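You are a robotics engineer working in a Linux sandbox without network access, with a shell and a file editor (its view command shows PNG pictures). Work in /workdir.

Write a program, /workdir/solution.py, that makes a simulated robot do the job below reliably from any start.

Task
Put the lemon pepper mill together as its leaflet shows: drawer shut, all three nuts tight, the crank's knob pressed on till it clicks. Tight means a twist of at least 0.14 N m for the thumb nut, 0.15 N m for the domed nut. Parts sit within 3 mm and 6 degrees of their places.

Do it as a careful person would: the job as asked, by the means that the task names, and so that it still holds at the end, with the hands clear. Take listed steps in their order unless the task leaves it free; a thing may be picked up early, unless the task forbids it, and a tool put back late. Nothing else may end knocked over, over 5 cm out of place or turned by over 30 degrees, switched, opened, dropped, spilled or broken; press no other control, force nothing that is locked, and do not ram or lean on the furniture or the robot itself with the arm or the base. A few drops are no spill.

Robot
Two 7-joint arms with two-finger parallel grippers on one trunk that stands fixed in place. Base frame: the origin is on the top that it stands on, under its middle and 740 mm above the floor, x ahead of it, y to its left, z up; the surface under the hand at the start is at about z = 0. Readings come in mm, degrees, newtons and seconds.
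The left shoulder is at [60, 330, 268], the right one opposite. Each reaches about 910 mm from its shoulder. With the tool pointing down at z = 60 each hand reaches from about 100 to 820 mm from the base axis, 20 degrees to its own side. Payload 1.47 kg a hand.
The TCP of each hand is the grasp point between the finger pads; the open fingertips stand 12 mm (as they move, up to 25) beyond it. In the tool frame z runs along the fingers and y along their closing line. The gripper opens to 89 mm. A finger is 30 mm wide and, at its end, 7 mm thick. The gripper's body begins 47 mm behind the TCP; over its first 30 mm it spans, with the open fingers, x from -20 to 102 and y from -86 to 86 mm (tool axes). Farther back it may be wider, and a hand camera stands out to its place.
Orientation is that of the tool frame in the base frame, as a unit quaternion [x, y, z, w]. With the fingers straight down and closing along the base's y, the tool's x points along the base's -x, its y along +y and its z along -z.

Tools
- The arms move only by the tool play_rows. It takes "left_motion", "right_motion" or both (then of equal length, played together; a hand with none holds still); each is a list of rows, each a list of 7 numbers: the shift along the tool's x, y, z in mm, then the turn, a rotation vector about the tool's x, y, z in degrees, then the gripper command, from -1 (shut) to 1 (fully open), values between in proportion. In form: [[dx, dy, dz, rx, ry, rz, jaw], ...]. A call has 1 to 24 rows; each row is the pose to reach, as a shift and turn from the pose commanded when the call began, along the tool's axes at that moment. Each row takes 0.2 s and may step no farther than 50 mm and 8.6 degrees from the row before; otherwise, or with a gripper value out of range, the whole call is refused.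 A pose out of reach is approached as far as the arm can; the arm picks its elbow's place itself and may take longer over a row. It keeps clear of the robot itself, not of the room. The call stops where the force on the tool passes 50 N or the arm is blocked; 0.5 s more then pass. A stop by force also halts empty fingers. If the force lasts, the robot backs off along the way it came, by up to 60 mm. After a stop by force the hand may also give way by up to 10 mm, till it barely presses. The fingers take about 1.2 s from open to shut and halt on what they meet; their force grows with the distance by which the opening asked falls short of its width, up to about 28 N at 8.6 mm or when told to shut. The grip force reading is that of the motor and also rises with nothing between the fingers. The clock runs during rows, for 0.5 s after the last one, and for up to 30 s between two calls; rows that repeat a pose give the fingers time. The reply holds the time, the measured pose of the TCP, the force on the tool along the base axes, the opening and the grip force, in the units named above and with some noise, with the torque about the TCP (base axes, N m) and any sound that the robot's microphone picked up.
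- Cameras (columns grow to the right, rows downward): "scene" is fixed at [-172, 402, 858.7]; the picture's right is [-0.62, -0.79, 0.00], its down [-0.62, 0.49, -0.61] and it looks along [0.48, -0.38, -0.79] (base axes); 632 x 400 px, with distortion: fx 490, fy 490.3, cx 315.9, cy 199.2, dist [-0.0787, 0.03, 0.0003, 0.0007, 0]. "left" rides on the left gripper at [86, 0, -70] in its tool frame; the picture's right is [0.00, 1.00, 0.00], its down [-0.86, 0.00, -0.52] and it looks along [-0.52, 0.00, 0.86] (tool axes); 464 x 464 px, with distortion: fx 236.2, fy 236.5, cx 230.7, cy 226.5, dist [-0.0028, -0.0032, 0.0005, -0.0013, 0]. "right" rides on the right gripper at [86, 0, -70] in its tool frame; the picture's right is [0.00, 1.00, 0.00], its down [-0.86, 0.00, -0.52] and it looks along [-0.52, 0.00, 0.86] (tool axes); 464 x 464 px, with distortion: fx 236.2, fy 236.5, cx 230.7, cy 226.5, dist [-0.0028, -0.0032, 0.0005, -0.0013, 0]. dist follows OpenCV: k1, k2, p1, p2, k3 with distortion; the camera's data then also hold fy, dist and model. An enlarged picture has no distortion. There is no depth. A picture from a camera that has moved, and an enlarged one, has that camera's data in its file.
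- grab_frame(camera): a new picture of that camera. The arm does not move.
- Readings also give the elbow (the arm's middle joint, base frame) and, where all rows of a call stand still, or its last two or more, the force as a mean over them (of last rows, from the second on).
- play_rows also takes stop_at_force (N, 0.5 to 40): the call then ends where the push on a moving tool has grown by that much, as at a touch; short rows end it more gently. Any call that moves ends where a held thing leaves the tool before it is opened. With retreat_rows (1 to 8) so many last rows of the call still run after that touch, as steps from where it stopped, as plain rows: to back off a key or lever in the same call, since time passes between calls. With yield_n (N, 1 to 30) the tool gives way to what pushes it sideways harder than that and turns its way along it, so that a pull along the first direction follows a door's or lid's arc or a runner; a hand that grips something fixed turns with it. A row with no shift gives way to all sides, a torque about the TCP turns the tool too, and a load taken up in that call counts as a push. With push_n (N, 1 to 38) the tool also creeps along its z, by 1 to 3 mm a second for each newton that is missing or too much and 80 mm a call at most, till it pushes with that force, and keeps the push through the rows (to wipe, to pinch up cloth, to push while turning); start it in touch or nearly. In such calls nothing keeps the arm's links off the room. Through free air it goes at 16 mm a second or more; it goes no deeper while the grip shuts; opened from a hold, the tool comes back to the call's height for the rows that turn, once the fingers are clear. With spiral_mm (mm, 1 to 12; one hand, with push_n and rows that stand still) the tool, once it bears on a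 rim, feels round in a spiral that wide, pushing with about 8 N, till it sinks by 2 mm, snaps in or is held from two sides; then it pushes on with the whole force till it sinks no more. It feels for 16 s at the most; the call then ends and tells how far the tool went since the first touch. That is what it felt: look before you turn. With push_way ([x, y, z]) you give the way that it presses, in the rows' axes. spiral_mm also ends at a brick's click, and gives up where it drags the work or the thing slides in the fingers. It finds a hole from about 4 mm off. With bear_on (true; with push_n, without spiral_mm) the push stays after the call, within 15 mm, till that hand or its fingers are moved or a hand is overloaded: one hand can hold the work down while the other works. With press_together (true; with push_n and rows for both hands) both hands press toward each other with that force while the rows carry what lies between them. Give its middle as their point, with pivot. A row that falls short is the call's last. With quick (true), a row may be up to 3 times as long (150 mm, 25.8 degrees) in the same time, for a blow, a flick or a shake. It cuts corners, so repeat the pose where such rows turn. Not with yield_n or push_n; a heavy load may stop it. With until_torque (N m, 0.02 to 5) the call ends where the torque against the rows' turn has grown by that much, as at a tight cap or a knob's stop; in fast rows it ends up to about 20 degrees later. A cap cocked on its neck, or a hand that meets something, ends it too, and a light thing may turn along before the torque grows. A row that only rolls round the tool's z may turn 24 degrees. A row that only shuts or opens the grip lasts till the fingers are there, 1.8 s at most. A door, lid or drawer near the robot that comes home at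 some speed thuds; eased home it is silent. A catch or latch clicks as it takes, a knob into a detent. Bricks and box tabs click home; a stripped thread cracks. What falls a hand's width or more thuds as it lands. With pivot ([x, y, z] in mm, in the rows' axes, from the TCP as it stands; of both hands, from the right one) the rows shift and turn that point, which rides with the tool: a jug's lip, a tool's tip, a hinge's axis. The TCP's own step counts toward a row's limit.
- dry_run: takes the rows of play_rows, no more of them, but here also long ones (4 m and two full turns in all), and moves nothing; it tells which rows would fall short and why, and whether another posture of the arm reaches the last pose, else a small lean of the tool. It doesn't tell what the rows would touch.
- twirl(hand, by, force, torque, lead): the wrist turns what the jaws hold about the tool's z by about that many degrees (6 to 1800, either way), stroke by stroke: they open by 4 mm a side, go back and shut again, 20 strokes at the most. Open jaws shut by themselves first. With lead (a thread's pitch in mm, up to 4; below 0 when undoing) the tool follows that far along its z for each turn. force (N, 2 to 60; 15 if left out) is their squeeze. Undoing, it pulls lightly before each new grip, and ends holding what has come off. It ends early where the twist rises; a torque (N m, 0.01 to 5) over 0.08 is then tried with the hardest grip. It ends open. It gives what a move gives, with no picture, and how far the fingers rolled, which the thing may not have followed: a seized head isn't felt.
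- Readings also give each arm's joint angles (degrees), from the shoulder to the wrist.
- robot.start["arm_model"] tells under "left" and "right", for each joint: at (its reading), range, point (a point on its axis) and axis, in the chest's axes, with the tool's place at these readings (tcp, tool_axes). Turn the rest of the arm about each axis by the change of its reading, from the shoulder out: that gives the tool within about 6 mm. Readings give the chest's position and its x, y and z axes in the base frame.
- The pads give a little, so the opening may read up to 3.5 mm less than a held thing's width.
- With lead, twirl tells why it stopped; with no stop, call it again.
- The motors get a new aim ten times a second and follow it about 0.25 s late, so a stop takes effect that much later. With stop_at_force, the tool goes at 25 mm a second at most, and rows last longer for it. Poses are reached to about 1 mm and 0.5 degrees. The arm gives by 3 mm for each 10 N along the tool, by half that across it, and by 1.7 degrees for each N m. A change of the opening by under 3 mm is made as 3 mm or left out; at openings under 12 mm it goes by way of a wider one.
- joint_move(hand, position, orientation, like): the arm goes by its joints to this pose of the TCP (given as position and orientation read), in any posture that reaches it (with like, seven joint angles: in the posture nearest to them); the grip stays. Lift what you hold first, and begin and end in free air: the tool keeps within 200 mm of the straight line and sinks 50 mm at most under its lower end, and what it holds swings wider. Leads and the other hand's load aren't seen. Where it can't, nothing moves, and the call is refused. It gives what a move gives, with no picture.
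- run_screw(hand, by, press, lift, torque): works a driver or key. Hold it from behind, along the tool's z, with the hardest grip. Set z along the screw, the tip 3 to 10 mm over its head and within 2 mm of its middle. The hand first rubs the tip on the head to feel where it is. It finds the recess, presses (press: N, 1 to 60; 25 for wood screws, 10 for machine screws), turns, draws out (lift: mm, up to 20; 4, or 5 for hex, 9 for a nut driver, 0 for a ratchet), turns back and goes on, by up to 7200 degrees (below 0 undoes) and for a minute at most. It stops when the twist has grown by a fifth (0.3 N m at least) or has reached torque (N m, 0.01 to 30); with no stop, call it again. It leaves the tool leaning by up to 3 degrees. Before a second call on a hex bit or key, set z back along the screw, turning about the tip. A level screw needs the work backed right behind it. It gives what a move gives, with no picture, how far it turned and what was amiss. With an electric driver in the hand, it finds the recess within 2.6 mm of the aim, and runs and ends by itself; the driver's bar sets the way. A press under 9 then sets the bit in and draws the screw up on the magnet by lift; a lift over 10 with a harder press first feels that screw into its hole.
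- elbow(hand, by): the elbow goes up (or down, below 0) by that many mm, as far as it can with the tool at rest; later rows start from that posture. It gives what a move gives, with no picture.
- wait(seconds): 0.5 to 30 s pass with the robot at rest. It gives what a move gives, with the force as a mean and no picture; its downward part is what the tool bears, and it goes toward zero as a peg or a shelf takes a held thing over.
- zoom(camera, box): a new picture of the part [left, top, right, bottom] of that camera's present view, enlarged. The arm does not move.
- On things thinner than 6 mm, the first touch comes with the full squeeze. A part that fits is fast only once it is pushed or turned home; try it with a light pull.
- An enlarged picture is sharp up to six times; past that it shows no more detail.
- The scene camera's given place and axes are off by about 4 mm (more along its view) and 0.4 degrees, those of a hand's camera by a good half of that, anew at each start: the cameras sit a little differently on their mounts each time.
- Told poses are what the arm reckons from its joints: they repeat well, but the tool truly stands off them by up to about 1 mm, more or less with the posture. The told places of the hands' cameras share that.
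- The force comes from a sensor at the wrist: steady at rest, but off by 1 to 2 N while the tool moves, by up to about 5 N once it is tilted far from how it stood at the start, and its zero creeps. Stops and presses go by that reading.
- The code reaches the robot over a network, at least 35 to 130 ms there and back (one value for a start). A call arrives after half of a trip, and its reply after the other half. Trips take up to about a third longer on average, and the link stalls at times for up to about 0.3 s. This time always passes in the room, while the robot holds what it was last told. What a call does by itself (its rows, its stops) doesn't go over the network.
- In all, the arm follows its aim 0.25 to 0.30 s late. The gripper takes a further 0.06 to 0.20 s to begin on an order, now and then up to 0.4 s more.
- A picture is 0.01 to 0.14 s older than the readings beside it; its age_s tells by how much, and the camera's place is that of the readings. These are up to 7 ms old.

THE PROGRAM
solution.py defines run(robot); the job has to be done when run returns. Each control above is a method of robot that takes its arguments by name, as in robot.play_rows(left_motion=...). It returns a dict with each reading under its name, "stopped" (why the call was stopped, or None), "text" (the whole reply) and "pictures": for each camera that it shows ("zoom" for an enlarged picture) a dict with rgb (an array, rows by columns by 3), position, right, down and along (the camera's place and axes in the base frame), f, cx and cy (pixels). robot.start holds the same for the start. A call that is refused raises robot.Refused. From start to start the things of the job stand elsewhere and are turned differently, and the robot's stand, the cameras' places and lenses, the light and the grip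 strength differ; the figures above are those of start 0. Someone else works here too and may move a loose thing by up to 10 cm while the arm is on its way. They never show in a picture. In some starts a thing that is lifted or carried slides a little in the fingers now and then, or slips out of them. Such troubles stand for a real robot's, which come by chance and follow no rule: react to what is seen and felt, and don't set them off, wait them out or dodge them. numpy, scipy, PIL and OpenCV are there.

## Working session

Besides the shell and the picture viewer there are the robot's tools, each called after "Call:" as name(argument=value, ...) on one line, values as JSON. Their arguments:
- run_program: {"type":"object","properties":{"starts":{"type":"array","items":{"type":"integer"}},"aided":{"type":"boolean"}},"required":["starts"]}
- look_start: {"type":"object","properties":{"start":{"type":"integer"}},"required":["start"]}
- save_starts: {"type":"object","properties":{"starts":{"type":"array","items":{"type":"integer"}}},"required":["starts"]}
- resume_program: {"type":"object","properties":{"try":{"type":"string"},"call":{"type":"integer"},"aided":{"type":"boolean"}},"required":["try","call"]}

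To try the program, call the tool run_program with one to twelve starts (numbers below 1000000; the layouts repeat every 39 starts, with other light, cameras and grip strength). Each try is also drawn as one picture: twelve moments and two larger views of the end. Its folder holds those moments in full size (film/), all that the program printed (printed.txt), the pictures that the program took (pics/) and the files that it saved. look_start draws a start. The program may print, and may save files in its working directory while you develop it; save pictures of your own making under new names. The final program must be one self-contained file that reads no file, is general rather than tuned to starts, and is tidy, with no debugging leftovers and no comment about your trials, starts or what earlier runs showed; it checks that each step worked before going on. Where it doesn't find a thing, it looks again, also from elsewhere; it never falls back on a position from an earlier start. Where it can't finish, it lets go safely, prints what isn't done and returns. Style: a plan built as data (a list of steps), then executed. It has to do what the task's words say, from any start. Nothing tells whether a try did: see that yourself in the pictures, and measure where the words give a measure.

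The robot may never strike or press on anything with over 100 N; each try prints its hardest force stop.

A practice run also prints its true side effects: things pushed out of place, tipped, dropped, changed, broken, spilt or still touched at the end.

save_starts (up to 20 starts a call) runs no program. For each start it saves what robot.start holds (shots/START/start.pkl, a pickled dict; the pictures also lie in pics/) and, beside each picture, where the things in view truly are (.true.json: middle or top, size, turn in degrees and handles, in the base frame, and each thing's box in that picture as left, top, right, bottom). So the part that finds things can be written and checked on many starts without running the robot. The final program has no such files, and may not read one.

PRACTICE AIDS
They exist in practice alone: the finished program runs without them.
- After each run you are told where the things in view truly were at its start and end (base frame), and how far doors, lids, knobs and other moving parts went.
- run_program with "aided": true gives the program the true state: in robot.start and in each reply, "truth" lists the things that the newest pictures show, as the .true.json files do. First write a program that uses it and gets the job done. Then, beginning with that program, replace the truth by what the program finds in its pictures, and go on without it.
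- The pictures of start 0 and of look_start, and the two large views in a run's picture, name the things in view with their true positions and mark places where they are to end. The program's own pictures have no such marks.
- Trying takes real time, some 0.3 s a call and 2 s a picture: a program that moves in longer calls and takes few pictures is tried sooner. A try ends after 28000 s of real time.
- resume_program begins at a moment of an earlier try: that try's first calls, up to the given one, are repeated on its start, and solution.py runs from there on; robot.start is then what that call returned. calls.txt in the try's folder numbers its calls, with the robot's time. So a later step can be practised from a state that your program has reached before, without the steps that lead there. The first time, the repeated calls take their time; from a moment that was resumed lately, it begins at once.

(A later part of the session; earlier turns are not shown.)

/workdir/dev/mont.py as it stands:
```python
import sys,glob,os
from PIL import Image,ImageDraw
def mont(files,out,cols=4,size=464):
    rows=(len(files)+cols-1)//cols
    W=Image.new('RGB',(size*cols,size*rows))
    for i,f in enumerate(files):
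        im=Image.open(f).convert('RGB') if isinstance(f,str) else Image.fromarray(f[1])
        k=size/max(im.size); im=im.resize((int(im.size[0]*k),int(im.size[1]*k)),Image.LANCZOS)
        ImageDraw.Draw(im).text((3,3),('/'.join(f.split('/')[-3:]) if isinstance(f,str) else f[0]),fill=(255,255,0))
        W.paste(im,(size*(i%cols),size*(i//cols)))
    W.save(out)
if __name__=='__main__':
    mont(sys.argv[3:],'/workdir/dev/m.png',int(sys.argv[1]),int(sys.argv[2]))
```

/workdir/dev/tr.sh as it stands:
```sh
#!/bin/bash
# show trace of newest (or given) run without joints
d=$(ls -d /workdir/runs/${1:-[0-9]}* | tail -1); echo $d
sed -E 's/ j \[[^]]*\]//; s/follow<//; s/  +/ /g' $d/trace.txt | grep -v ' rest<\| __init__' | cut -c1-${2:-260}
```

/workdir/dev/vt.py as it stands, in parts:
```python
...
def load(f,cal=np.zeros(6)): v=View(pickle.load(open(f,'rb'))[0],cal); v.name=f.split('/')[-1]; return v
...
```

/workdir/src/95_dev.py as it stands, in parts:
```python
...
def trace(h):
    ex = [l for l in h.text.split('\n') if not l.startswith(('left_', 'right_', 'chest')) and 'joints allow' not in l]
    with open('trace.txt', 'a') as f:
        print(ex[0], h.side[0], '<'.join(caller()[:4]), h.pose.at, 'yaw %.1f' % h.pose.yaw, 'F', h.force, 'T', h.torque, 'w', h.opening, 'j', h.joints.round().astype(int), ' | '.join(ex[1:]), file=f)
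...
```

```bash
cd /workdir; cat > dev/hl.sh <<'E'
#!/bin/bash
# headline log of a run: hl.sh run from to width
d=$(ls -d /workdir/runs/$1* | tail -1)
sed -n "/^## STEP ${2:-0} /,/^## STEP ${3:-99} /p" $d/trace.txt | grep '^##' | sed -E 's/  +/ /g; s/\[ /[/g; s/ \]/]/g; s/^## //; s/ tilt 0\.[0-9]//; s/ tilt 0$//; s/([0-9]\.[0-9])[0-9]+ /\1 /g; s/TRUE-est/T-e/' | cut -c1-${4:-200}
E
sed -i 's/; s\/(\[0-9\]\\.\[0-9\])\[0-9\]+ \/\\1 \/g//' dev/hl.sh; chmod +x dev/hl.sh; dev/hl.sh 032_start37 2 3 420; dev/hl.sh 032_start37 8 12 | grep wrench;  dev/hl.sh 032_start37 12 99 300
```

```text
STEP 2 slide the drawer in t: 165.2 cpu 11
DRY right 12 [94.56 176.03 29.68] yaw -36.8 stretch 431 roll -57 right hand would fall short: row 11, 12 (row 11: the arm would meet the robot's body; short by 8.0 mm and 99.0 degrees; another posture of the arm reaches the last pose)
take drawer right (0, 19) lean 0 cost 2.3
fit drawer [109.06 164.53 0.] yaw 52.7 q 0.95 n 128 moved [-0.73 -0.12 0.] -0.5 T-e [-0.9 0.02 0.] dyaw 0.3
fit drawer [109.99 164.53 0.] yaw 52.8 q 0.72 n 104 moved [0.93 -0. 0.] 0.1 T-e [-0.83 0.02 0.] dyaw 0.2
DRY right 15 [165.15 47.84 37.8] yaw -2.3 stretch 316 roll -103 right hand would fall short: row 12, 13, 14, 15 (row 12: the arm would meet the robot's body; short by 3.0 mm and 71.0 degrees; another posture of the arm reaches the last pose)
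TROUBLE slide the drawer in the arm cannot bring the drawer to its place
fit drawer [90.65 180.4 0.] yaw 112.4 q 0.91 n 128 moved [0.65 0.4 0.] -0.4 T-e [-0.96 -0.07 0.] dyaw 0.6
take drawer right (0, 19) lean 0 cost 2.0
fit drawer [90.45 180.34 0.] yaw 112.4 q 0.92 n 128 moved [-0.2 -0.06 0.] 0.0 T-e [-0.76 -0.01 0.] dyaw 0.6
fit drawer [90.89 179.97 0.] yaw 112.2 q 0.68 n 104 moved [0.44 -0.37 0.] -0.2 T-e [-1. -1.11 0.] dyaw -0.2
fit box [289.66 42.61 0.] yaw -92.3 q 0.98 n 130 moved [0.01 -0.02 0.] 0.0 T-e [-0.66 0.39 0.] dyaw 0.3
fit drawer [148.07 48.65 118.06] yaw -92.2 q 0.74 n 104 moved [2.42 -0.17 0.01] 0.1 T-e [-1.05 0.36 -0.06] dyaw 0.2
TROUBLE slide the drawer in the drawer has slipped in the fingers
fit drawer [330.3 -225.84 0.] yaw -122.4 q 0.91 n 128 moved [0.3 -0.84 0.] -0.0 T-e [0.11 0.21 0.] dyaw 0.4
DRY right 13 [346.34 -236.01 29.68] yaw 147.6 stretch 225 roll 51 right hand would fall short: row 12, 13 (row 12: joint 2, 7 at its end (1 is at the shoulder); short by 1.0 mm and 77.0 degrees; another posture of the arm reaches the last pose)
take drawer right (0, 19) lean 0 cost 2.6
fit drawer [330.33 -225.82 0.] yaw -122.4 q 0.87 n 128 moved [0.04 0.02 0.] -0.1 T-e [0.07 0.18 0.] dyaw 0.4
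fit drawer [331.23 -226.24 0.] yaw -122.4 q 0.69 n 104 moved [0.9 -0.42 0.] 0.1 T-e [-0.82 -0.39 0.] dyaw 0.4
fit box [289.5 42.64 0.] yaw -92.4 q 0.97 n 130 moved [-0.17 0.03 0.] -0.0 T-e [-0.5 0.36 0.] dyaw 0.4
fit drawer [146.51 49.03 117.93] yaw -92.4 q 0.67 n 104 moved [0.51 -0.12 -0.] 0.1 T-e [-0.5 -0.02 0.07] dyaw 0.4
STEP 3 push the drawer shut t: 281.4 cpu 14
wrench first thumb nut 56.0 0.19333333333333333 0.01
wrench second thumb nut 32.0 0.21666666666666667 0.01
STEP 12 set the crank on t: 915.5 cpu 20
take crank left (30, 0) lean 0 cost 1.5
fit crank [111.42 -92.79 0.] yaw -15.1 q 0.92 n 110 moved [-0.41 -0.57 0.] 0.1 T-e [-0.22 -0.16 0.] dyaw 0.1
fit crank [111.4 -92.9 0.] yaw -14.9 q 0.84 n 94 moved [-0.02 -0.12 0.] 0.1 T-e [-0.2 -0.04 0.] dyaw -0.1
fit shaft [288.51 42.56 56.] yaw -95.2 q 0.97 n 96 moved [0.23 -0.03 0.] -1.9 T-e [0.49 -0.56 0.] dyaw 1.2
fit crank [288.41 42.65 194.35] yaw -93.5 q 0.74 n 94 moved [0.5 0.48 0.] -0.3 T-e [-0.58 -0.7 -0.35] dyaw 0.5
height -0.08575939828280355 True
fit crank [288.59 41.74 125.88] yaw -93.8 tilt 3.3 q 0.86 n 110 moved [-0.35 -0.93 -0.12] 1.4 T-e [-0.15 -0.83 -4.88] dyaw -0.2 tilt 3
STEP 13 set the domed nut on t: 957.0 cpu 21
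take domed nut left (0, 0) lean 0 cost 6.5
fit domed nut [374.56 -26.87 0.] yaw 0.0 q 0.93 n 94 moved [-0.98 0.23 0.] 0.0 T-e [0.44 -0.13 0.] dyaw 0.0
fit domed nut [374.47 -27.03 0.] yaw 0.0 q 0.85 n 98 moved [-0.1 -0.16 0.] 0.0 T-e [0.53 0.03 0.] dyaw 0.0
fit shaft [288.57 41.77 56.] yaw -97.9 q 0.80 n 46 moved [0.06 -0.79 0.] -2.7 T-e [0.43 0.23 0.] dyaw 3.9
fit domed nut [288.71 43.34 193.2] yaw -35.1 q 0.88 n 98 moved [-0.18 0.1 0.] 0.0 T-e [0.29 -0.34 -0.2] dyaw 0.0
height 0.10138690384343363 True
fit domed nut [288.11 42.47 143.5] yaw -37.9 q 0.78 n 94 moved [-0.25 0.17 0.] 0.0 T-e [-0.11 -0.47 -0.5] dyaw 0.0
STEP 14 hold the crank t: 988.5 cpu 22
STEP 15 tighten the domed nut t: 1001.3 cpu 22
fit domed nut [288.34 41.85 143.5] yaw -37.9 q 0.89 n 94 moved [0.23 -0.62 0.] 0.0 T-e [-0.34 0.15 -0.5] dyaw 0.0
wrench domed nut 40.0 0.24333333333333332 -0.013333333333333334
fit domed nut [288.29 44.17 137.7] yaw -37.9 q 0.87 n 94 moved [-0.05 2.32 0.] 0.0 T-e [0.71 -0.17 -0.7] dyaw 0.0 tilt 2
TROUBLE tighten the domed nut the domed nut is not down on its seat
fit domed nut [288.18 44.54 137.7] yaw -37.9 q 0.85 n 94 moved [-0.11 0.37 0.] 0.0 T-e [0.82 -0.54 -0.7] dyaw 0.0 tilt 2
wrench domed nut 108.0 0.14 -0.013333333333333334
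wrench domed nut 52.0 0.33 -0.01
fit domed nut [288.1 42.38 137.7] yaw -37.9 q 0.92 n 88 moved [-0.07 -2.16 0.] 0.0 T-e [-0.1 0.62 -0.7] dyaw 0.0
TROUBLE tighten the domed nut the domed nut is not down on its seat
fit domed nut [287.88 42.62 137.7] yaw -37.9 q 0.81 n 94 moved [-0.22 0.25 0.] 0.0 T-e [0.12 0.38 -0.7] dyaw 0.0
wrench domed nut 8.0 0.22666666666666668 -0.02
fit domed nut [287.72 42.48 137.7] yaw -37.9 q 0.84 n 94 moved [-0.16 -0.15 0.] 0.0 T-e [-0.72 0.52 -0.7] dyaw 0.0
STEP 16 free the crank t: 1306.8 cpu 25
STEP 17 turn the crank along the box t: 1320.3 cpu 25
fit crank [287.57 42.97 125.51] yaw 98.7 q 0.92 n 55 moved [-0.58 0.42 -0.32] 0.0 T-e [0.9 -0.53 -0.51] dyaw 0.3
fit domed nut [287.59 43.06 137.7] yaw -37.9 q 0.88 n 94 moved [-0.14 0.58 0.] 0.0 T-e [0.41 -0.06 -0.7] dyaw 0.0
fit crank [287.61 42.44 125.67] yaw -85.3 q 0.87 n 62 moved [-0.55 0.01 0.18] 0.9 T-e [-0.66 -0.57 -0.67] dyaw 0.3
fit domed nut [287.53 42.17 137.7] yaw -37.9 q 0.86 n 94 moved [-0.05 -0.89 0.] 0.0 T-e [0.47 -0.17 -0.7] dyaw 0.0
fit crank [287.82 42.56 125.24] yaw -85.6 q 0.84 n 62 moved [-0.18 0.09 -0.43] 0.5 T-e [-0.87 -0.69 -0.24] dyaw 0.6
fit domed nut [287.66 42.47 137.7] yaw -37.9 q 0.93 n 94 moved [0.12 0.31 0.] 0.0 T-e [0.34 -0.47 -0.7] dyaw 0.0
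fit crank [287.99 42.77 125.37] yaw -85.2 q 0.86 n 63 moved [-0.41 0.1 0.12] 0.8 T-e [-0.05 -0.9 -0.37] dyaw 0.2
fit domed nut [287.75 42.52 137.7] yaw -37.9 q 0.91 n 94 moved [0.1 0.05 0.] 0.0 T-e [0.25 -0.52 -0.7] dyaw 0.0
TROUBLE turn the crank along the box the crank does not come round
fit crank [287.88 42.85 125.2] yaw -85.0 q 0.86 n 62 moved [-0.3 -0.04 -0.18] 0.7 T-e [0.07 0.02 -0.2] dyaw 0.0
fit domed nut [287.64 42.79 137.7] yaw -37.9 q 0.87 n 94 moved [-0.12 0.26 0.] 0.0 T-e [0.36 0.21 -0.7] dyaw 0.0
fit crank [287.58 43.08 125.31] yaw -85.6 q 0.84 n 59 moved [-0.11 0.08 0.11] 0.5 T-e [-0.63 -0.21 -0.31] dyaw 0.6
fit domed nut [287.1 42.92 137.7] yaw -37.9 q 0.87 n 94 moved [-0.54 0.13 0.] 0.0 T-e [-0.1 0.08 -0.7] dyaw 0.0
fit crank [287.29 42.78 125.29] yaw -84.9 q 0.82 n 62 moved [-0.32 -0.01 -0.01] 0.5 T-e [-0.34 0.08 -0.29] dyaw -0.1
fit domed nut [287.19 42.9 137.7] yaw -37.9 q 0.87 n 94 moved [0.09 -0.01 0.] 0.0 T-e [-0.19 0.1 -0.7] dyaw 0.0
fit crank [287.25 43.3 125.29] yaw -85.7 q 0.85 n 61 moved [-0.33 0.02 -0.03] 0.5 T-e [0.31 -0.38 -0.29] dyaw -0.3
fit domed nut [287.04 42.95 137.7] yaw -37.9 q 0.89 n 94 moved [-0.15 0.04 0.] 0.0 T-e [-0.04 0.05 -0.7] dyaw 0.0
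TROUBLE turn the crank along the box the crank does not come round
fit crank [287.43 42.74 125.5] yaw -85.5 q 0.84 n 62 moved [-0.22 0.38 0.26] 0.5 T-e [-0.48 -0.88 -0.5] dyaw 0.5
fit domed nut [287.08 42.52 137.7] yaw -37.9 q 0.90 n 94 moved [0.04 -0.43 0.] 0.0 T-e [-0.08 -0.52 -0.7] dyaw 0.0
fit crank [287.56 42.47 125.33] yaw -89.8 q 0.86 n 62 moved [-0.17 -0.08 -0.16] 0.4 T-e [0.44 -0.47 -0.33] dyaw -0.2
fit domed nut [287.33 42.29 137.7] yaw -37.9 q 0.85 n 94 moved [0.25 -0.23 0.] 0.0 T-e [-0.33 -0.29 -0.7] dyaw 0.0
fit crank [287.89 42.4 125.11] yaw -92.7 q 0.88 n 62 moved [0.11 0.24 -0.2] 0.4 T-e [-0.06 -0.45 -0.11] dyaw -0.3
STEP 18 set the knob on t: 1590.9 cpu 35
take knob left (0, 0) lean 0 cost 3.0
fit knob [420.99 -77.68 0.] yaw 0.0 q 1.00 n 52 moved [0.02 0.33 0.] 0.0 T-e [0.01 -0.32 0.] dyaw 0.0
fit knob [421.06 -77.62 0.] yaw 0.0 q 0.91 n 70 moved [0.07 0.07 0.] 0.0 T-e [-0.06 -0.38 0.] dyaw 0.0
fit crank [287.38 42.26 125.11] yaw -92.5 q 1.00 n 58 moved [-0.51 -0.15 -0.] 0.1 T-e [0.45 -0.3 -0.11] dyaw -0.5
fit knob [284.2 -29.98 192.9] yaw 117.1 q 0.89 n 70 moved [0.01 -0.09 0.] 0.0 T-e [-0.2 -0.02 0.1] dyaw 0.0
height 0.43024409537821384 True
fit knob [284.23 -30.89 133.97] yaw 117.5 q 0.83 n 52 moved [-0.14 -0.43 0.] 0.0 T-e [-0.23 -0.11 -0.97] dyaw 0.0 tilt 2
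STEP 19 press the knob on t: 1630.5 cpu 36
STEP 20 level the crank t: 1645.4 cpu 36
fit crank [287.49 42.23 125.24] yaw -92.4 tilt 1.8 q 0.98 n 31 moved [0.11 -0.02 0.13] 0.1 T-e [0.34 -1.28 -3.24] dyaw -0.6 tilt 3
fit crank [288.45 42.06 125.51] yaw -91.4 q 0.98 n 33 moved [0.96 -0.18 0.27] 0.9 T-e [-0.23 -0.08 -1.51] dyaw -0.6 tilt 1
```

```bash
cd /workdir; dev/hl.sh 032_start62 1 8 240;  dev/hl.sh 032_start62 9 10 300 | head -8; python3 - <<'E'
import pickle,glob
for f in sorted(glob.glob('/workdir/runs/032_start37/v*.pkl'))[70::3]:
    T={t['name']:t for t in pickle.load(open(f,'rb'))['truth']}
    if 'crank' in T and 'burr shaft' in T: print(f[-20:], (T['burr shaft']['yaw']-T['crank']['yaw']+45)%90-45,end=' | ')
E
```

```text
STEP 1 make room round the box t: 174.7 cpu 11
site [341.14 -37.96 0.] yaw -118.2 from [341.14 -37.96 0.] yaw -118.2 tilt 0.0 90 []
STEP 2 slide the drawer in t: 176.1 cpu 11
take drawer right (0, 19) lean 0 cost 2.1
fit drawer [144.29 223.25 0.] yaw -119.9 q 0.75 n 128 moved [-0.66 0.09 0.] 0.1 T-e [1.6 0.25 0.] dyaw -0.1
fit drawer [144.7 223.15 0.] yaw -119.9 q 0.70 n 128 moved [0.41 -0.1 0.] 0.0 T-e [1.19 -0.65 0.] dyaw -0.1
fit box [341.17 -38.05 0.] yaw -118.2 q 1.00 n 110 moved [0.03 -0.1 0.] 0.1 T-e [0.83 0.05 0.] dyaw 0.2
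fit drawer [215.69 29.1 117.46] yaw -118.7 q 0.38 n 128 moved [1.5 -1.3 0.01] -0.5 T-e [-0.29 0.51 -3.46] dyaw 0.7 tilt 2
TROUBLE slide the drawer in the drawer has slipped in the fingers
fit drawer [119.26 179.93 0.] yaw -88.1 q 0.88 n 128 moved [-0.74 -0.07 0.] 0.1 T-e [1.76 0.06 0.] dyaw 0.1
take drawer right (0, 19) lean 0 cost 1.7
fit drawer [119.27 180.1 0.] yaw -88.1 q 0.77 n 128 moved [0.02 0.17 0.] -0.0 T-e [1.74 -0.11 0.] dyaw 0.1
fit drawer [119.33 179.88 0.] yaw -88.0 q 0.66 n 128 moved [0.06 -0.22 0.] 0.1 T-e [1.69 0.11 0.] dyaw 0.0
fit box [341.33 -38.04 0.] yaw -118.2 q 0.98 n 110 moved [0.16 0.01 0.] -0.0 T-e [0.67 0.04 0.] dyaw 0.2
fit drawer [214.26 30.44 117.54] yaw -118.4 q 0.50 n 128 moved [0.42 -0. -0.] -0.2 T-e [1.38 -0.38 0.46] dyaw -0.6
TROUBLE slide the drawer in the drawer has slipped in the fingers
fit drawer [120.09 179.89 0.] yaw -58.4 q 0.77 n 128 moved [0.09 -0.11 0.] -0.0 T-e [1.32 0.74 0.] dyaw 0.4
take drawer right (0, 19) lean 0 cost 2.0
fit drawer [119.81 179.8 0.] yaw -58.4 q 0.80 n 128 moved [-0.28 -0.09 0.] -0.0 T-e [1.59 0.83 0.] dyaw 0.4
fit drawer [119.63 180.38 0.] yaw -58.3 q 0.66 n 128 moved [-0.18 0.58 0.] 0.1 T-e [1.77 1.25 0.] dyaw 0.3
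fit box [341.03 -37.89 0.] yaw -118.3 q 1.00 n 110 moved [-0.29 0.16 0.] -0.0 T-e [0.97 -0.11 0.] dyaw 0.3
fit drawer [214.19 30.27 117.22] yaw -118.2 q 0.52 n 128 moved [0.26 0.19 -0.] -0.1 T-e [1.2 -0.66 0.78] dyaw 0.2
TROUBLE slide the drawer in the drawer has slipped in the fingers
fit drawer [119.76 180.3 0.] yaw -88.2 q 0.80 n 128 moved [-0.24 0.3 0.] -0.1 T-e [1.26 0.68 0.] dyaw 0.2
take drawer right (0, 19) lean 0 cost 1.7
fit drawer [119.77 180.26 0.] yaw -88.2 q 0.82 n 128 moved [0.02 -0.04 0.] 0.0 T-e [1.24 0.73 0.] dyaw 0.2
fit drawer [119.6 180.39 0.] yaw -88.2 q 0.78 n 128 moved [-0.17 0.13 0.] 0.0 T-e [1.42 0.6 0.] dyaw 0.2
fit box [341.34 -37.91 0.] yaw -118.2 q 0.99 n 110 moved [0.3 -0.03 0.] 0.0 T-e [0.66 -0.09 0.] dyaw 0.2
fit drawer [213.84 30.25 118.44] yaw -118.2 q 0.64 n 128 moved [-0. -0.03 0.] 0.1 T-e [1.55 -0.63 0.56] dyaw 0.2
STEP 3 push the drawer shut t: 321.9 cpu 14
fit box [341.15 -37.87 0.] yaw -118.2 q 0.97 n 136 moved [-0.18 0.04 0.] 0.0 T-e [0.85 -0.13 0.] dyaw 0.2
drawer out -2.1275266540044697 True
STEP 4 set the ring burr in t: 349.5 cpu 14
take ring burr left (0, 0) lean 0 cost 6.3
fit ring burr [325.89 318.15 0.] yaw 0.0 q 0.93 n 72 moved [-0.12 0.56 0.] 0.0 T-e [0.11 -0.15 0.] dyaw 0.0
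fit ring burr [325.77 318.34 0.] yaw 0.0 q 0.90 n 72 moved [-0.12 0.19 0.] 0.0 T-e [0.23 -0.34 0.] dyaw 0.0
fit box [340.77 -37.88 0.] yaw -118.4 q 0.99 n 124 moved [-0.38 -0. 0.] -0.2 T-e [1.23 -0.12 0.] dyaw 0.4
fit ring burr [341.22 -37.85 118.9] yaw 76.8 q 0.92 n 72 moved [0.28 0.08 0.] 0.0 T-e [0.78 -0.15 0.1] dyaw 0.0
height -0.09731717736431023 True
fit ring burr [340.64 -38.29 56.] yaw 76.6 q 0.99 n 72 moved [0.02 0.34 0.] 0.0 T-e [1.36 0.29 0.] dyaw 0.0
STEP 5 set the shaft in t: 403.0 cpu 15
take shaft left (0, 0) lean 0 cost 1.4
fit shaft [382.83 320.08 0.] yaw -1.2 q 0.94 n 94 moved [0.61 0.34 0.] 1.9 T-e [0.17 0.92 0.] dyaw -2.8
fit shaft [382.64 320.12 0.] yaw -1.5 q 0.90 n 106 moved [-0.19 0.04 0.] -0.3 T-e [0.36 -0.12 0.] dyaw -0.5
TROUBLE set the shaft in the left hand was stopped: stopped in row 5 (left hand): the held thing left the tool; the commanded pose is now the measured one
find burr shaft [(0.78, [383.0, 318.0], -2)]
take shaft left (0, 0) lean 0 cost 1.3
fit shaft [382.57 318. 0.] yaw -6.0 q 0.93 n 94 moved [-0.13 0.05 0.] -3.8 T-e [0.43 1. 0.] dyaw 1.0
fit shaft [382.02 317.2 0.] yaw -7.0 q 0.91 n 106 moved [-0.55 -0.8 0.] -1.0 T-e [0.98 0.8 0.] dyaw 1.0 tilt 1
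fit box [341. -37.95 0.] yaw -118.4 q 1.00 n 96 moved [0.23 -0.07 0.] 0.0 T-e [1. -0.05 0.] dyaw 0.4
fit shaft [344. -38.83 128.6] yaw -27.7 q 0.62 n 104 moved [3.17 -1.45 -0.] 0.8 T-e [-2. 1.83 -3.6] dyaw 0.7
TROUBLE set the shaft in the shaft has slipped in the fingers
fit shaft [435.49 -180.11 0.] yaw -26.0 q 0.96 n 96 moved [0.49 -0.11 0.] 2.5 T-e [1.51 0.11 0.] dyaw -1.0
take shaft left (0, 0) lean 0 cost 1.3
fit shaft [435.53 -179.96 0.] yaw -29.6 q 0.99 n 94 moved [0.03 0.16 0.] -3.6 T-e [1.47 -0.04 0.] dyaw 2.6
fit shaft [435.69 -180.78 0.] yaw -29.5 q 0.99 n 108 moved [0.16 -0.82 0.] 0.1 T-e [1.31 0.78 0.] dyaw -0.5
fit box [340.62 -38.06 0.] yaw -118.4 q 1.00 n 96 moved [-0.38 -0.1 0.] -0.0 T-e [1.38 0.06 0.] dyaw 0.4
fit shaft [340.39 -38.01 128.7] yaw -28.4 q 0.97 n 88 moved [-0.39 0.18 0.] 0.1 T-e [1.61 0.01 0.3] dyaw -0.6
height 0.10038602006625297 True
fit shaft [340.73 -38.28 56.] yaw -27.3 q 0.95 n 92 moved [-0.24 0.18 0.] 1.1 T-e [0.27 0.28 0.] dyaw -1.7
STEP 6 set the hopper on t: 504.1 cpu 17
take hopper left (0, 0) lean 0 cost 1.6
fit hopper [349.41 179.61 0.] yaw 170.5 q 0.94 n 176 moved [0.5 0.16 0.] -0.2 T-e [0.59 0.39 0.] dyaw 0.5
fit hopper [349.26 179.39 0.] yaw 170.5 q 0.87 n 173 moved [-0.15 -0.21 0.] -0.0 T-e [0.74 0.61 0.] dyaw 0.5
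fit box [340.56 -38.25 0.] yaw -118.4 q 1.00 n 82 moved [-0.06 -0.19 0.] 0.0 T-e [1.44 0.25 0.] dyaw 0.4
fit hopper [342.53 -38.29 193.9] yaw -116.5 q 0.32 n 172 moved [1.3 -0.68 0.] 1.9 T-e [-0.53 1.29 -5.9] dyaw 1.5
TROUBLE set the hopper on the hopper has slipped in the fingers
fit hopper [405.23 -225.53 0.] yaw -145.0 q 0.94 n 176 moved [0.23 -0.53 0.] 3.4 T-e [0.77 0.53 0.] dyaw 0.0
take hopper left (0, 0) lean 0 cost 1.5
fit hopper [405.14 -225.21 0.] yaw -145.0 q 0.91 n 176 moved [-0.09 0.32 0.] 0.1 T-e [0.86 0.21 0.] dyaw -0.0
fit hopper [404.73 -225.05 0.] yaw -145.0 q 0.89 n 172 moved [-0.42 0.16 0.] 0.0 T-e [1.27 0.05 0.] dyaw -0.0
fit box [340.99 -38.34 0.] yaw -118.4 q 1.00 n 77 moved [0.44 -0.09 0.] -0.0 T-e [1.01 0.34 0.] dyaw 0.4
fit hopper [340.57 -38.69 194.1] yaw -118.4 q 0.77 n 172 moved [-0.18 0.01 -0.] 0.0 T-e [0.43 0.69 -1.1] dyaw 0.4
height 0.8040619127450697 True
fit hopper [341.63 -38.3 74.] yaw -118.6 q 0.91 n 128 moved [-0.03 0.62 0.] -0.2 T-e [0.37 0.3 0.] dyaw 0.6
STEP 7 set the first thumb nut on t: 585.7 cpu 19
take first thumb nut left (0, 0) lean 0 cost 3.1
fit first thumb nut [352.2 98.24 0.] yaw 0.0 q 0.95 n 56 moved [0.51 -1.01 0.] 0.0 T-e [-0.2 0.76 0.] dyaw 0.0
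fit first thumb nut [352.27 98.16 0.] yaw 0.0 q 1.00 n 56 moved [0.08 -0.08 0.] 0.0 T-e [-0.27 0.84 0.] dyaw 0.0
fit box [340.86 -38.17 0.] yaw -118.4 q 1.00 n 85 moved [-0.14 0.17 0.] 0.0 T-e [1.14 0.17 0.] dyaw 0.4
fit first thumb nut [311.42 -92.72 133.2] yaw -178.5 q 1.00 n 56 moved [-0.32 0.16 0.] 0.0 T-e [0.58 -0.28 -0.2] dyaw 0.0
height 2.500743493555831 True
height -0.7990971737983728 True
fit first thumb nut [309.92 -91.93 84.] yaw -178.4 q 0.95 n 56 moved [-0.35 -0.88 0.] 0.0 T-e [1.08 -0.07 0.] dyaw 0.0
STEP 8 tighten the first thumb nut t: 633.0 cpu 20
STEP 9 set the second thumb nut on t: 789.8 cpu 20
TROUBLE set the second thumb nut on no hand can get at the second thumb nut
TROUBLE set the second thumb nut on no hand can get at the second thumb nut
TROUBLE set the second thumb nut on no hand can get at the second thumb nut
TROUBLE set the second thumb nut on no hand can get at the second thumb nut
TROUBLE set the second thumb nut on no hand can get at the second thumb nut
art37/v071_sight.pkl 11.0 | 74_measure_crank.pkl 0.0 | art37/v077_sight.pkl 0.0 | art37/v080_sight.pkl 0.0 | art37/v083_sight.pkl -2.0 | art37/v086_sight.pkl -10.0 | 89_measure_crank.pkl -11.0 | 92_measure_crank.pkl -11.0 | 95_measure_crank.pkl -12.0 | art37/v098_sight.pkl -12.0 | 01_measure_crank.pkl -11.0 | 04_measure_crank.pkl -11.0 | 07_measure_crank.pkl -12.0 | art37/v110_sight.pkl -12.0 | 13_measure_crank.pkl -11.0 | 16_measure_crank.pkl -11.0 | 19_measure_crank.pkl -12.0 | art37/v122_sight.pkl -12.0 | 25_measure_crank.pkl -11.0 | 28_measure_crank.pkl -11.0 | art37/v131_sight.pkl -11.0 | art37/v134_sight.pkl -11.0 | 37_measure_crank.pkl -12.0 | 
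```

```bash
cd /workdir; dev/tr.sh 032_start62 230 | sed -n '/STEP 5/,/STEP 7/p' | grep -v '^PIC\|^## fit' | head -62; d=runs/032_start62;  python3 dev/L.py 4 400 $(grep -B1 '^## fit drawer' $d/trace.txt | grep PIC | awk -v d=$d '{print d"/"$2".pkl"}' | sed -n '1,3p;7p') $(grep -B1 '^## fit drawer' runs/032_start37/trace.txt | grep PIC | awk -v d=runs/032_start37 '{print d"/"$2".pkl"}' | sed -n '4,6p;10p') $(grep -B1 '^## fit \(hopper.*193.9\|shaft.*128.6\)' $d/trace.txt | grep PIC | awk -v d=$d '{print d"/"$2".pkl"}')
```

```text
## STEP 5 set the shaft in t: 403.0 cpu 15
t: 407.2 l move<travel<go_to_best [381.1 320.4 133.5] yaw 176.9 F [-0.3 -1.1 0. ] T [ 0.16 -0.06 0. ] w 55.9 
## take shaft left (0, 0) lean 0 cost 1.4
t: 408.7 l open_to<take<bring<set_on [381.1 320.2 133.5] yaw 176.9 F [-0.4 -1.2 0. ] T [ 0.18 -0.07 0. ] w 24.0 
t: 410.8 l move<take<bring [382.4 319.6 133.2] yaw 179.0 F [-0.4 -0.8 0.1] T [ 0.12 -0.08 0. ] w 24.0 
t: 413.2 l feel<take<bring [382.2 320.1 98.5] yaw 179.0 F [-0.6 -0.8 0.2] T [ 0.12 -0.1 0. ] w 24.0 
t: 414.1 l move<settle<take [382.1 320.2 97.6] yaw 179.0 F [-0.4 -0.8 0.3] T [ 0.12 -0.06 0. ] w 24.0 
t: 415.1 l move<settle<take [382.3 320.4 96.7] yaw 179.0 F [-0.3 -0.9 0.3] T [ 0.14 -0.05 0. ] w 24.0 
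t: 416.1 l move<settle<take [382.3 320.4 96.7] yaw 179.0 F [-0.3 -1. -0.2] T [ 0.14 -0.05 0. ] w 24.0 
t: 417.1 l move<settle<take [382.5 320.4 96.9] yaw 178.5 F [-0.4 -0.8 0.4] T [ 0.13 -0.07 0. ] w 24.0 
t: 418.6 l open_to<take<bring<set_on [382.5 320.4 96.8] yaw 178.5 F [-0.4 -0.9 0.5] T [ 0.13 -0.09 0. ] w 8.4 
t: 420.8 l move<take<bring [382.6 320.1 111.9] yaw 178.5 F [-0.5 -0.8 -0.5] T [ 0.13 -0.09 0. ] w 5.5 
t: 422.6 l move<travel<go_to_best [377.6 246.8 152.9] yaw 172.0 F [-0.2 -0.6 0.4] T [ 0.08 -0.05 0. ] w 0.0 stopped in row 5 (left hand): the held thing left the tool; the commanded pose is now the measured one
## TROUBLE set the shaft in the left hand was stopped: stopped in row 5 (left hand): the held thing left the tool; the commanded pose is now the measured one
t: 424.9 l open_to<recover<carry_out [377.7 246.6 152.7] yaw 171.9 F [-0.4 -0.8 0.3] T [ 0.12 -0.06 0. ] w 10.0 
t: 426.1 l move<recover<carry_out [377.4 246.8 183. ] yaw 171.9 F [-0.4 -0.9 0. ] T [ 0.13 -0.06 -0.01] w 10.0 
t: 427.9 l open_to<find_again<recover<carry_out [377.3 246.8 182.8] yaw 171.9 F [-0.5 -0.8 0. ] T [ 0.12 -0.08 0. ] w 88.8 
t: 430.1 l move<travel<find_again [339.2 154.1 330. ] yaw 147.8 F [-0.2 -1.1 0.5] T [ 0.16 -0.03 0. ] w 88.8 
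t: 433.4 l move<travel<find_again [389.1 345.1 330. ] yaw -177.2 F [-0.6 -1. 0.1] T [ 0.15 -0.1 0. ] w 88.8 
t: 436.6 l move<travel<find_again [311. 263.6 329.3] yaw 165.1 F [-0.4 -0.7 0.1] T [ 0.1 -0.06 0. ] w 88.8 
## find burr shaft [(0.78, [383.0, 318.0], -2)]
t: 440.4 l move<travel<go_to_best [383.1 318.5 132.1] yaw 178.1 F [ 0. -0.9 0.5] T [ 0.13 -0.02 0. ] w 88.8 
## take shaft left (0, 0) lean 0 cost 1.3
t: 442.2 l open_to<take<bring<set_on [382.9 318.3 132. ] yaw 178.1 F [-0.3 -1. 0.4] T [ 0.15 -0.06 0. ] w 23.6 
t: 444.3 l move<take<bring [382.9 318.2 132. ] yaw 174.3 F [-0.2 -0.8 0.2] T [ 0.12 -0.05 0. ] w 23.6 
t: 446.7 l feel<take<bring [382.9 317.4 97.9] yaw 174.2 F [-0.3 -0.7 0.2] T [ 0.11 -0.06 0.01] w 23.6 
t: 447.5 l move<settle<take [382.8 317.5 96.8] yaw 174.2 F [-0.3 -0.9 0.3] T [ 0.13 -0.05 0. ] w 23.6 
t: 448.9 l open_to<take<bring<set_on [382.7 317.6 96.8] yaw 174.2 F [-0.3 -0.8 0.2] T [ 0.14 -0.06 0. ] w 7.9 
t: 451.2 l move<take<bring [382.6 317.8 111.5] yaw 174.2 F [-0.3 -1.2 -1.1] T [ 0.18 -0.07 0. ] w 7.9 
t: 455.5 l move<travel<go_to_best [340.7 -38.1 224.8] yaw 152.6 F [-0.1 -0.9 -0.8] T [ 0.12 -0.02 0. ] w 7.9 
t: 456.8 l move<travel<go_to_best [299.7 -16.5 220.2] yaw 152.7 F [-0.4 -1. -0.7] T [ 0.15 -0.06 0. ] w 7.9 
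t: 459.2 l move<bring<set_on [341.6 -37.4 225.4] yaw 152.6 F [-0.3 -0.8 -1. ] T [ 0.11 -0.06 0. ] w 7.9 
## TROUBLE set the shaft in the shaft has slipped in the fingers
t: 464.4 l move<travel<put_down [ 436.1 -180.8 117.1] yaw 152.6 F [-0.1 -0.9 -0.6] T [ 0.13 -0.02 -0.01] w 7.9 
t: 466.2 l feel<put_down<<genexpr> [ 435.6 -180. 100.5] yaw 152.6 F [-0.1 -1. -0.7] T [ 0.14 -0.04 0.01] w 7.9 
t: 467.7 l feel<put_down<<genexpr> [ 436.1 -180.5 100.3] yaw 152.6 F [-0.1 -0.8 0.7] T [ 0.1 -0.05 0.01] w 7.9 stopped in row 5 (left hand): the force on the tool changed by as much as was asked; the commanded pose now lies on the
t: 468.8 l open_to<let_go<put_down<<genexpr> [ 436.1 -180.5 100.2] yaw 152.6 F [-0.2 -0.8 0.3] T [ 0.13 -0.05 0. ] w 19.6 
t: 470.2 l move<let_go<put_down [ 435.4 -179.7 137.9] yaw 152.6 F [-0.2 -1. 0.2] T [ 0.16 -0.06 0. ] w 19.6 
t: 472.3 l move<travel<go_to_best [ 435.5 -180. 132.1] yaw 153.8 F [-0.1 -1.2 0.2] T [ 0.18 -0.04 0. ] w 19.6 
## take shaft left (0, 0) lean 0 cost 1.3
t: 473.4 l open_to<take<bring<set_on [ 435.5 -180. 132. ] yaw 153.8 F [-0.1 -1.1 0.4] T [ 0.16 -0.03 0. ] w 23.6 
t: 475.4 l move<take<bring [ 435.8 -179.8 132. ] yaw 150.8 F [ 0.1 -0.9 0.4] T [ 0.14 -0.01 0. ] w 23.6 
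t: 477.8 l feel<take<bring [ 435.3 -180.5 97.8] yaw 150.3 F [ 0. -1.1 0.5] T [ 0.17 -0.01 0. ] w 23.6 
t: 478.7 l move<settle<take [ 435.4 -180.2 96.7] yaw 150.3 F [ 0.1 -1. 0.5] T [ 0.15 -0.01 0. ] w 23.6 
t: 480.1 l open_to<take<bring<set_on [ 435.4 -180.2 96.6] yaw 150.3 F [ 0.2 -0.8 0.5] T [ 0.16 -0.01 0. ] w 8.4 
t: 482.4 l move<take<bring [ 434.8 -179.9 111.3] yaw 150.3 F [-0.2 -0.9 -0.8] T [ 0.13 -0.05 0. ] w 8.4 
t: 485.3 l move<travel<go_to_best [340.8 -37.3 226.2] yaw 151.3 F [-0.2 -1. -1.1] T [ 0.16 -0.04 0. ] w 8.4 
t: 486.7 l move<travel<go_to_best [300.9 -15.6 220.8] yaw 151.4 F [ 0.1 -1.1 -0.8] T [0.17 0. 0. ] w 8.4 
t: 489.1 l move<bring<set_on [340.8 -37.9 225.3] yaw 151.4 F [-0.3 -0.9 -1.1] T [ 0.14 -0.05 0. ] w 8.4 
t: 491.1 l move<set_on<carry_out [340. -38.3 191.2] yaw 151.4 F [-0.2 -1.2 -0.8] T [ 0.19 -0.04 0. ] w 8.4 
t: 492.0 l move<settle<set_on [340.3 -37.7 182.8] yaw 151.4 F [-0.2 -1.3 -0.9] T [ 0.19 -0.04 0. ] w 8.4 
t: 494.6 l feel<set_on<carry_out [340.1 -37.4 177. ] yaw 151.4 F [-0.3 -1. -1. ] T [ 0.14 -0.06 0. ] w 7.9 
t: 499.1 l feel<set_on<carry_out [340.8 -38.2 152.8] yaw 151.4 F [ 0. -0.8 0.6] T [ 0.1 -0.08 0. ] w 7.9 stopped in row 20 (left hand): the force on the tool changed by as much as was asked; the commanded pose now lies on the row'
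## height 0.10038602006625297 True
t: 500.4 l open_to<let_go<set_on<carry_out [340.1 -37.3 152.7] yaw 151.4 F [-0.1 -1.1 0.4] T [ 0.16 -0.03 0. ] w 19.6 
t: 501.8 l move<let_go<set_on [339.6 -36.8 190. ] yaw 151.4 F [-0.1 -1.1 0.4] T [ 0.16 -0.04 0. ] w 19.6 
## STEP 6 set the hopper on t: 504.1 cpu 17
t: 506.9 l move<travel<go_to_best [348.2 180. 70.5] yaw 140.8 F [-0.1 -1. -0.1] T [ 0.15 -0.03 0. ] w 19.6 
## take hopper left (0, 0) lean 0 cost 1.6
t: 508.6 l open_to<take<bring<set_on [348.1 179.9 70.6] yaw 140.8 F [-0.1 -1.1 0.1] T [ 0.17 -0.04 0. ] w 74.4 
t: 510.6 l move<take<bring [349.7 179.7 70.8] yaw 140.4 F [-0.2 -0.8 0.2] T [ 0.12 -0.04 -0.01] w 74.4 
t: 512.6 l feel<take<bring [349.5 179.6 43.4] yaw 140.4 F [-0.1 -0.9 0.4] T [ 0.13 -0.03 0. ] w 74.4 
```

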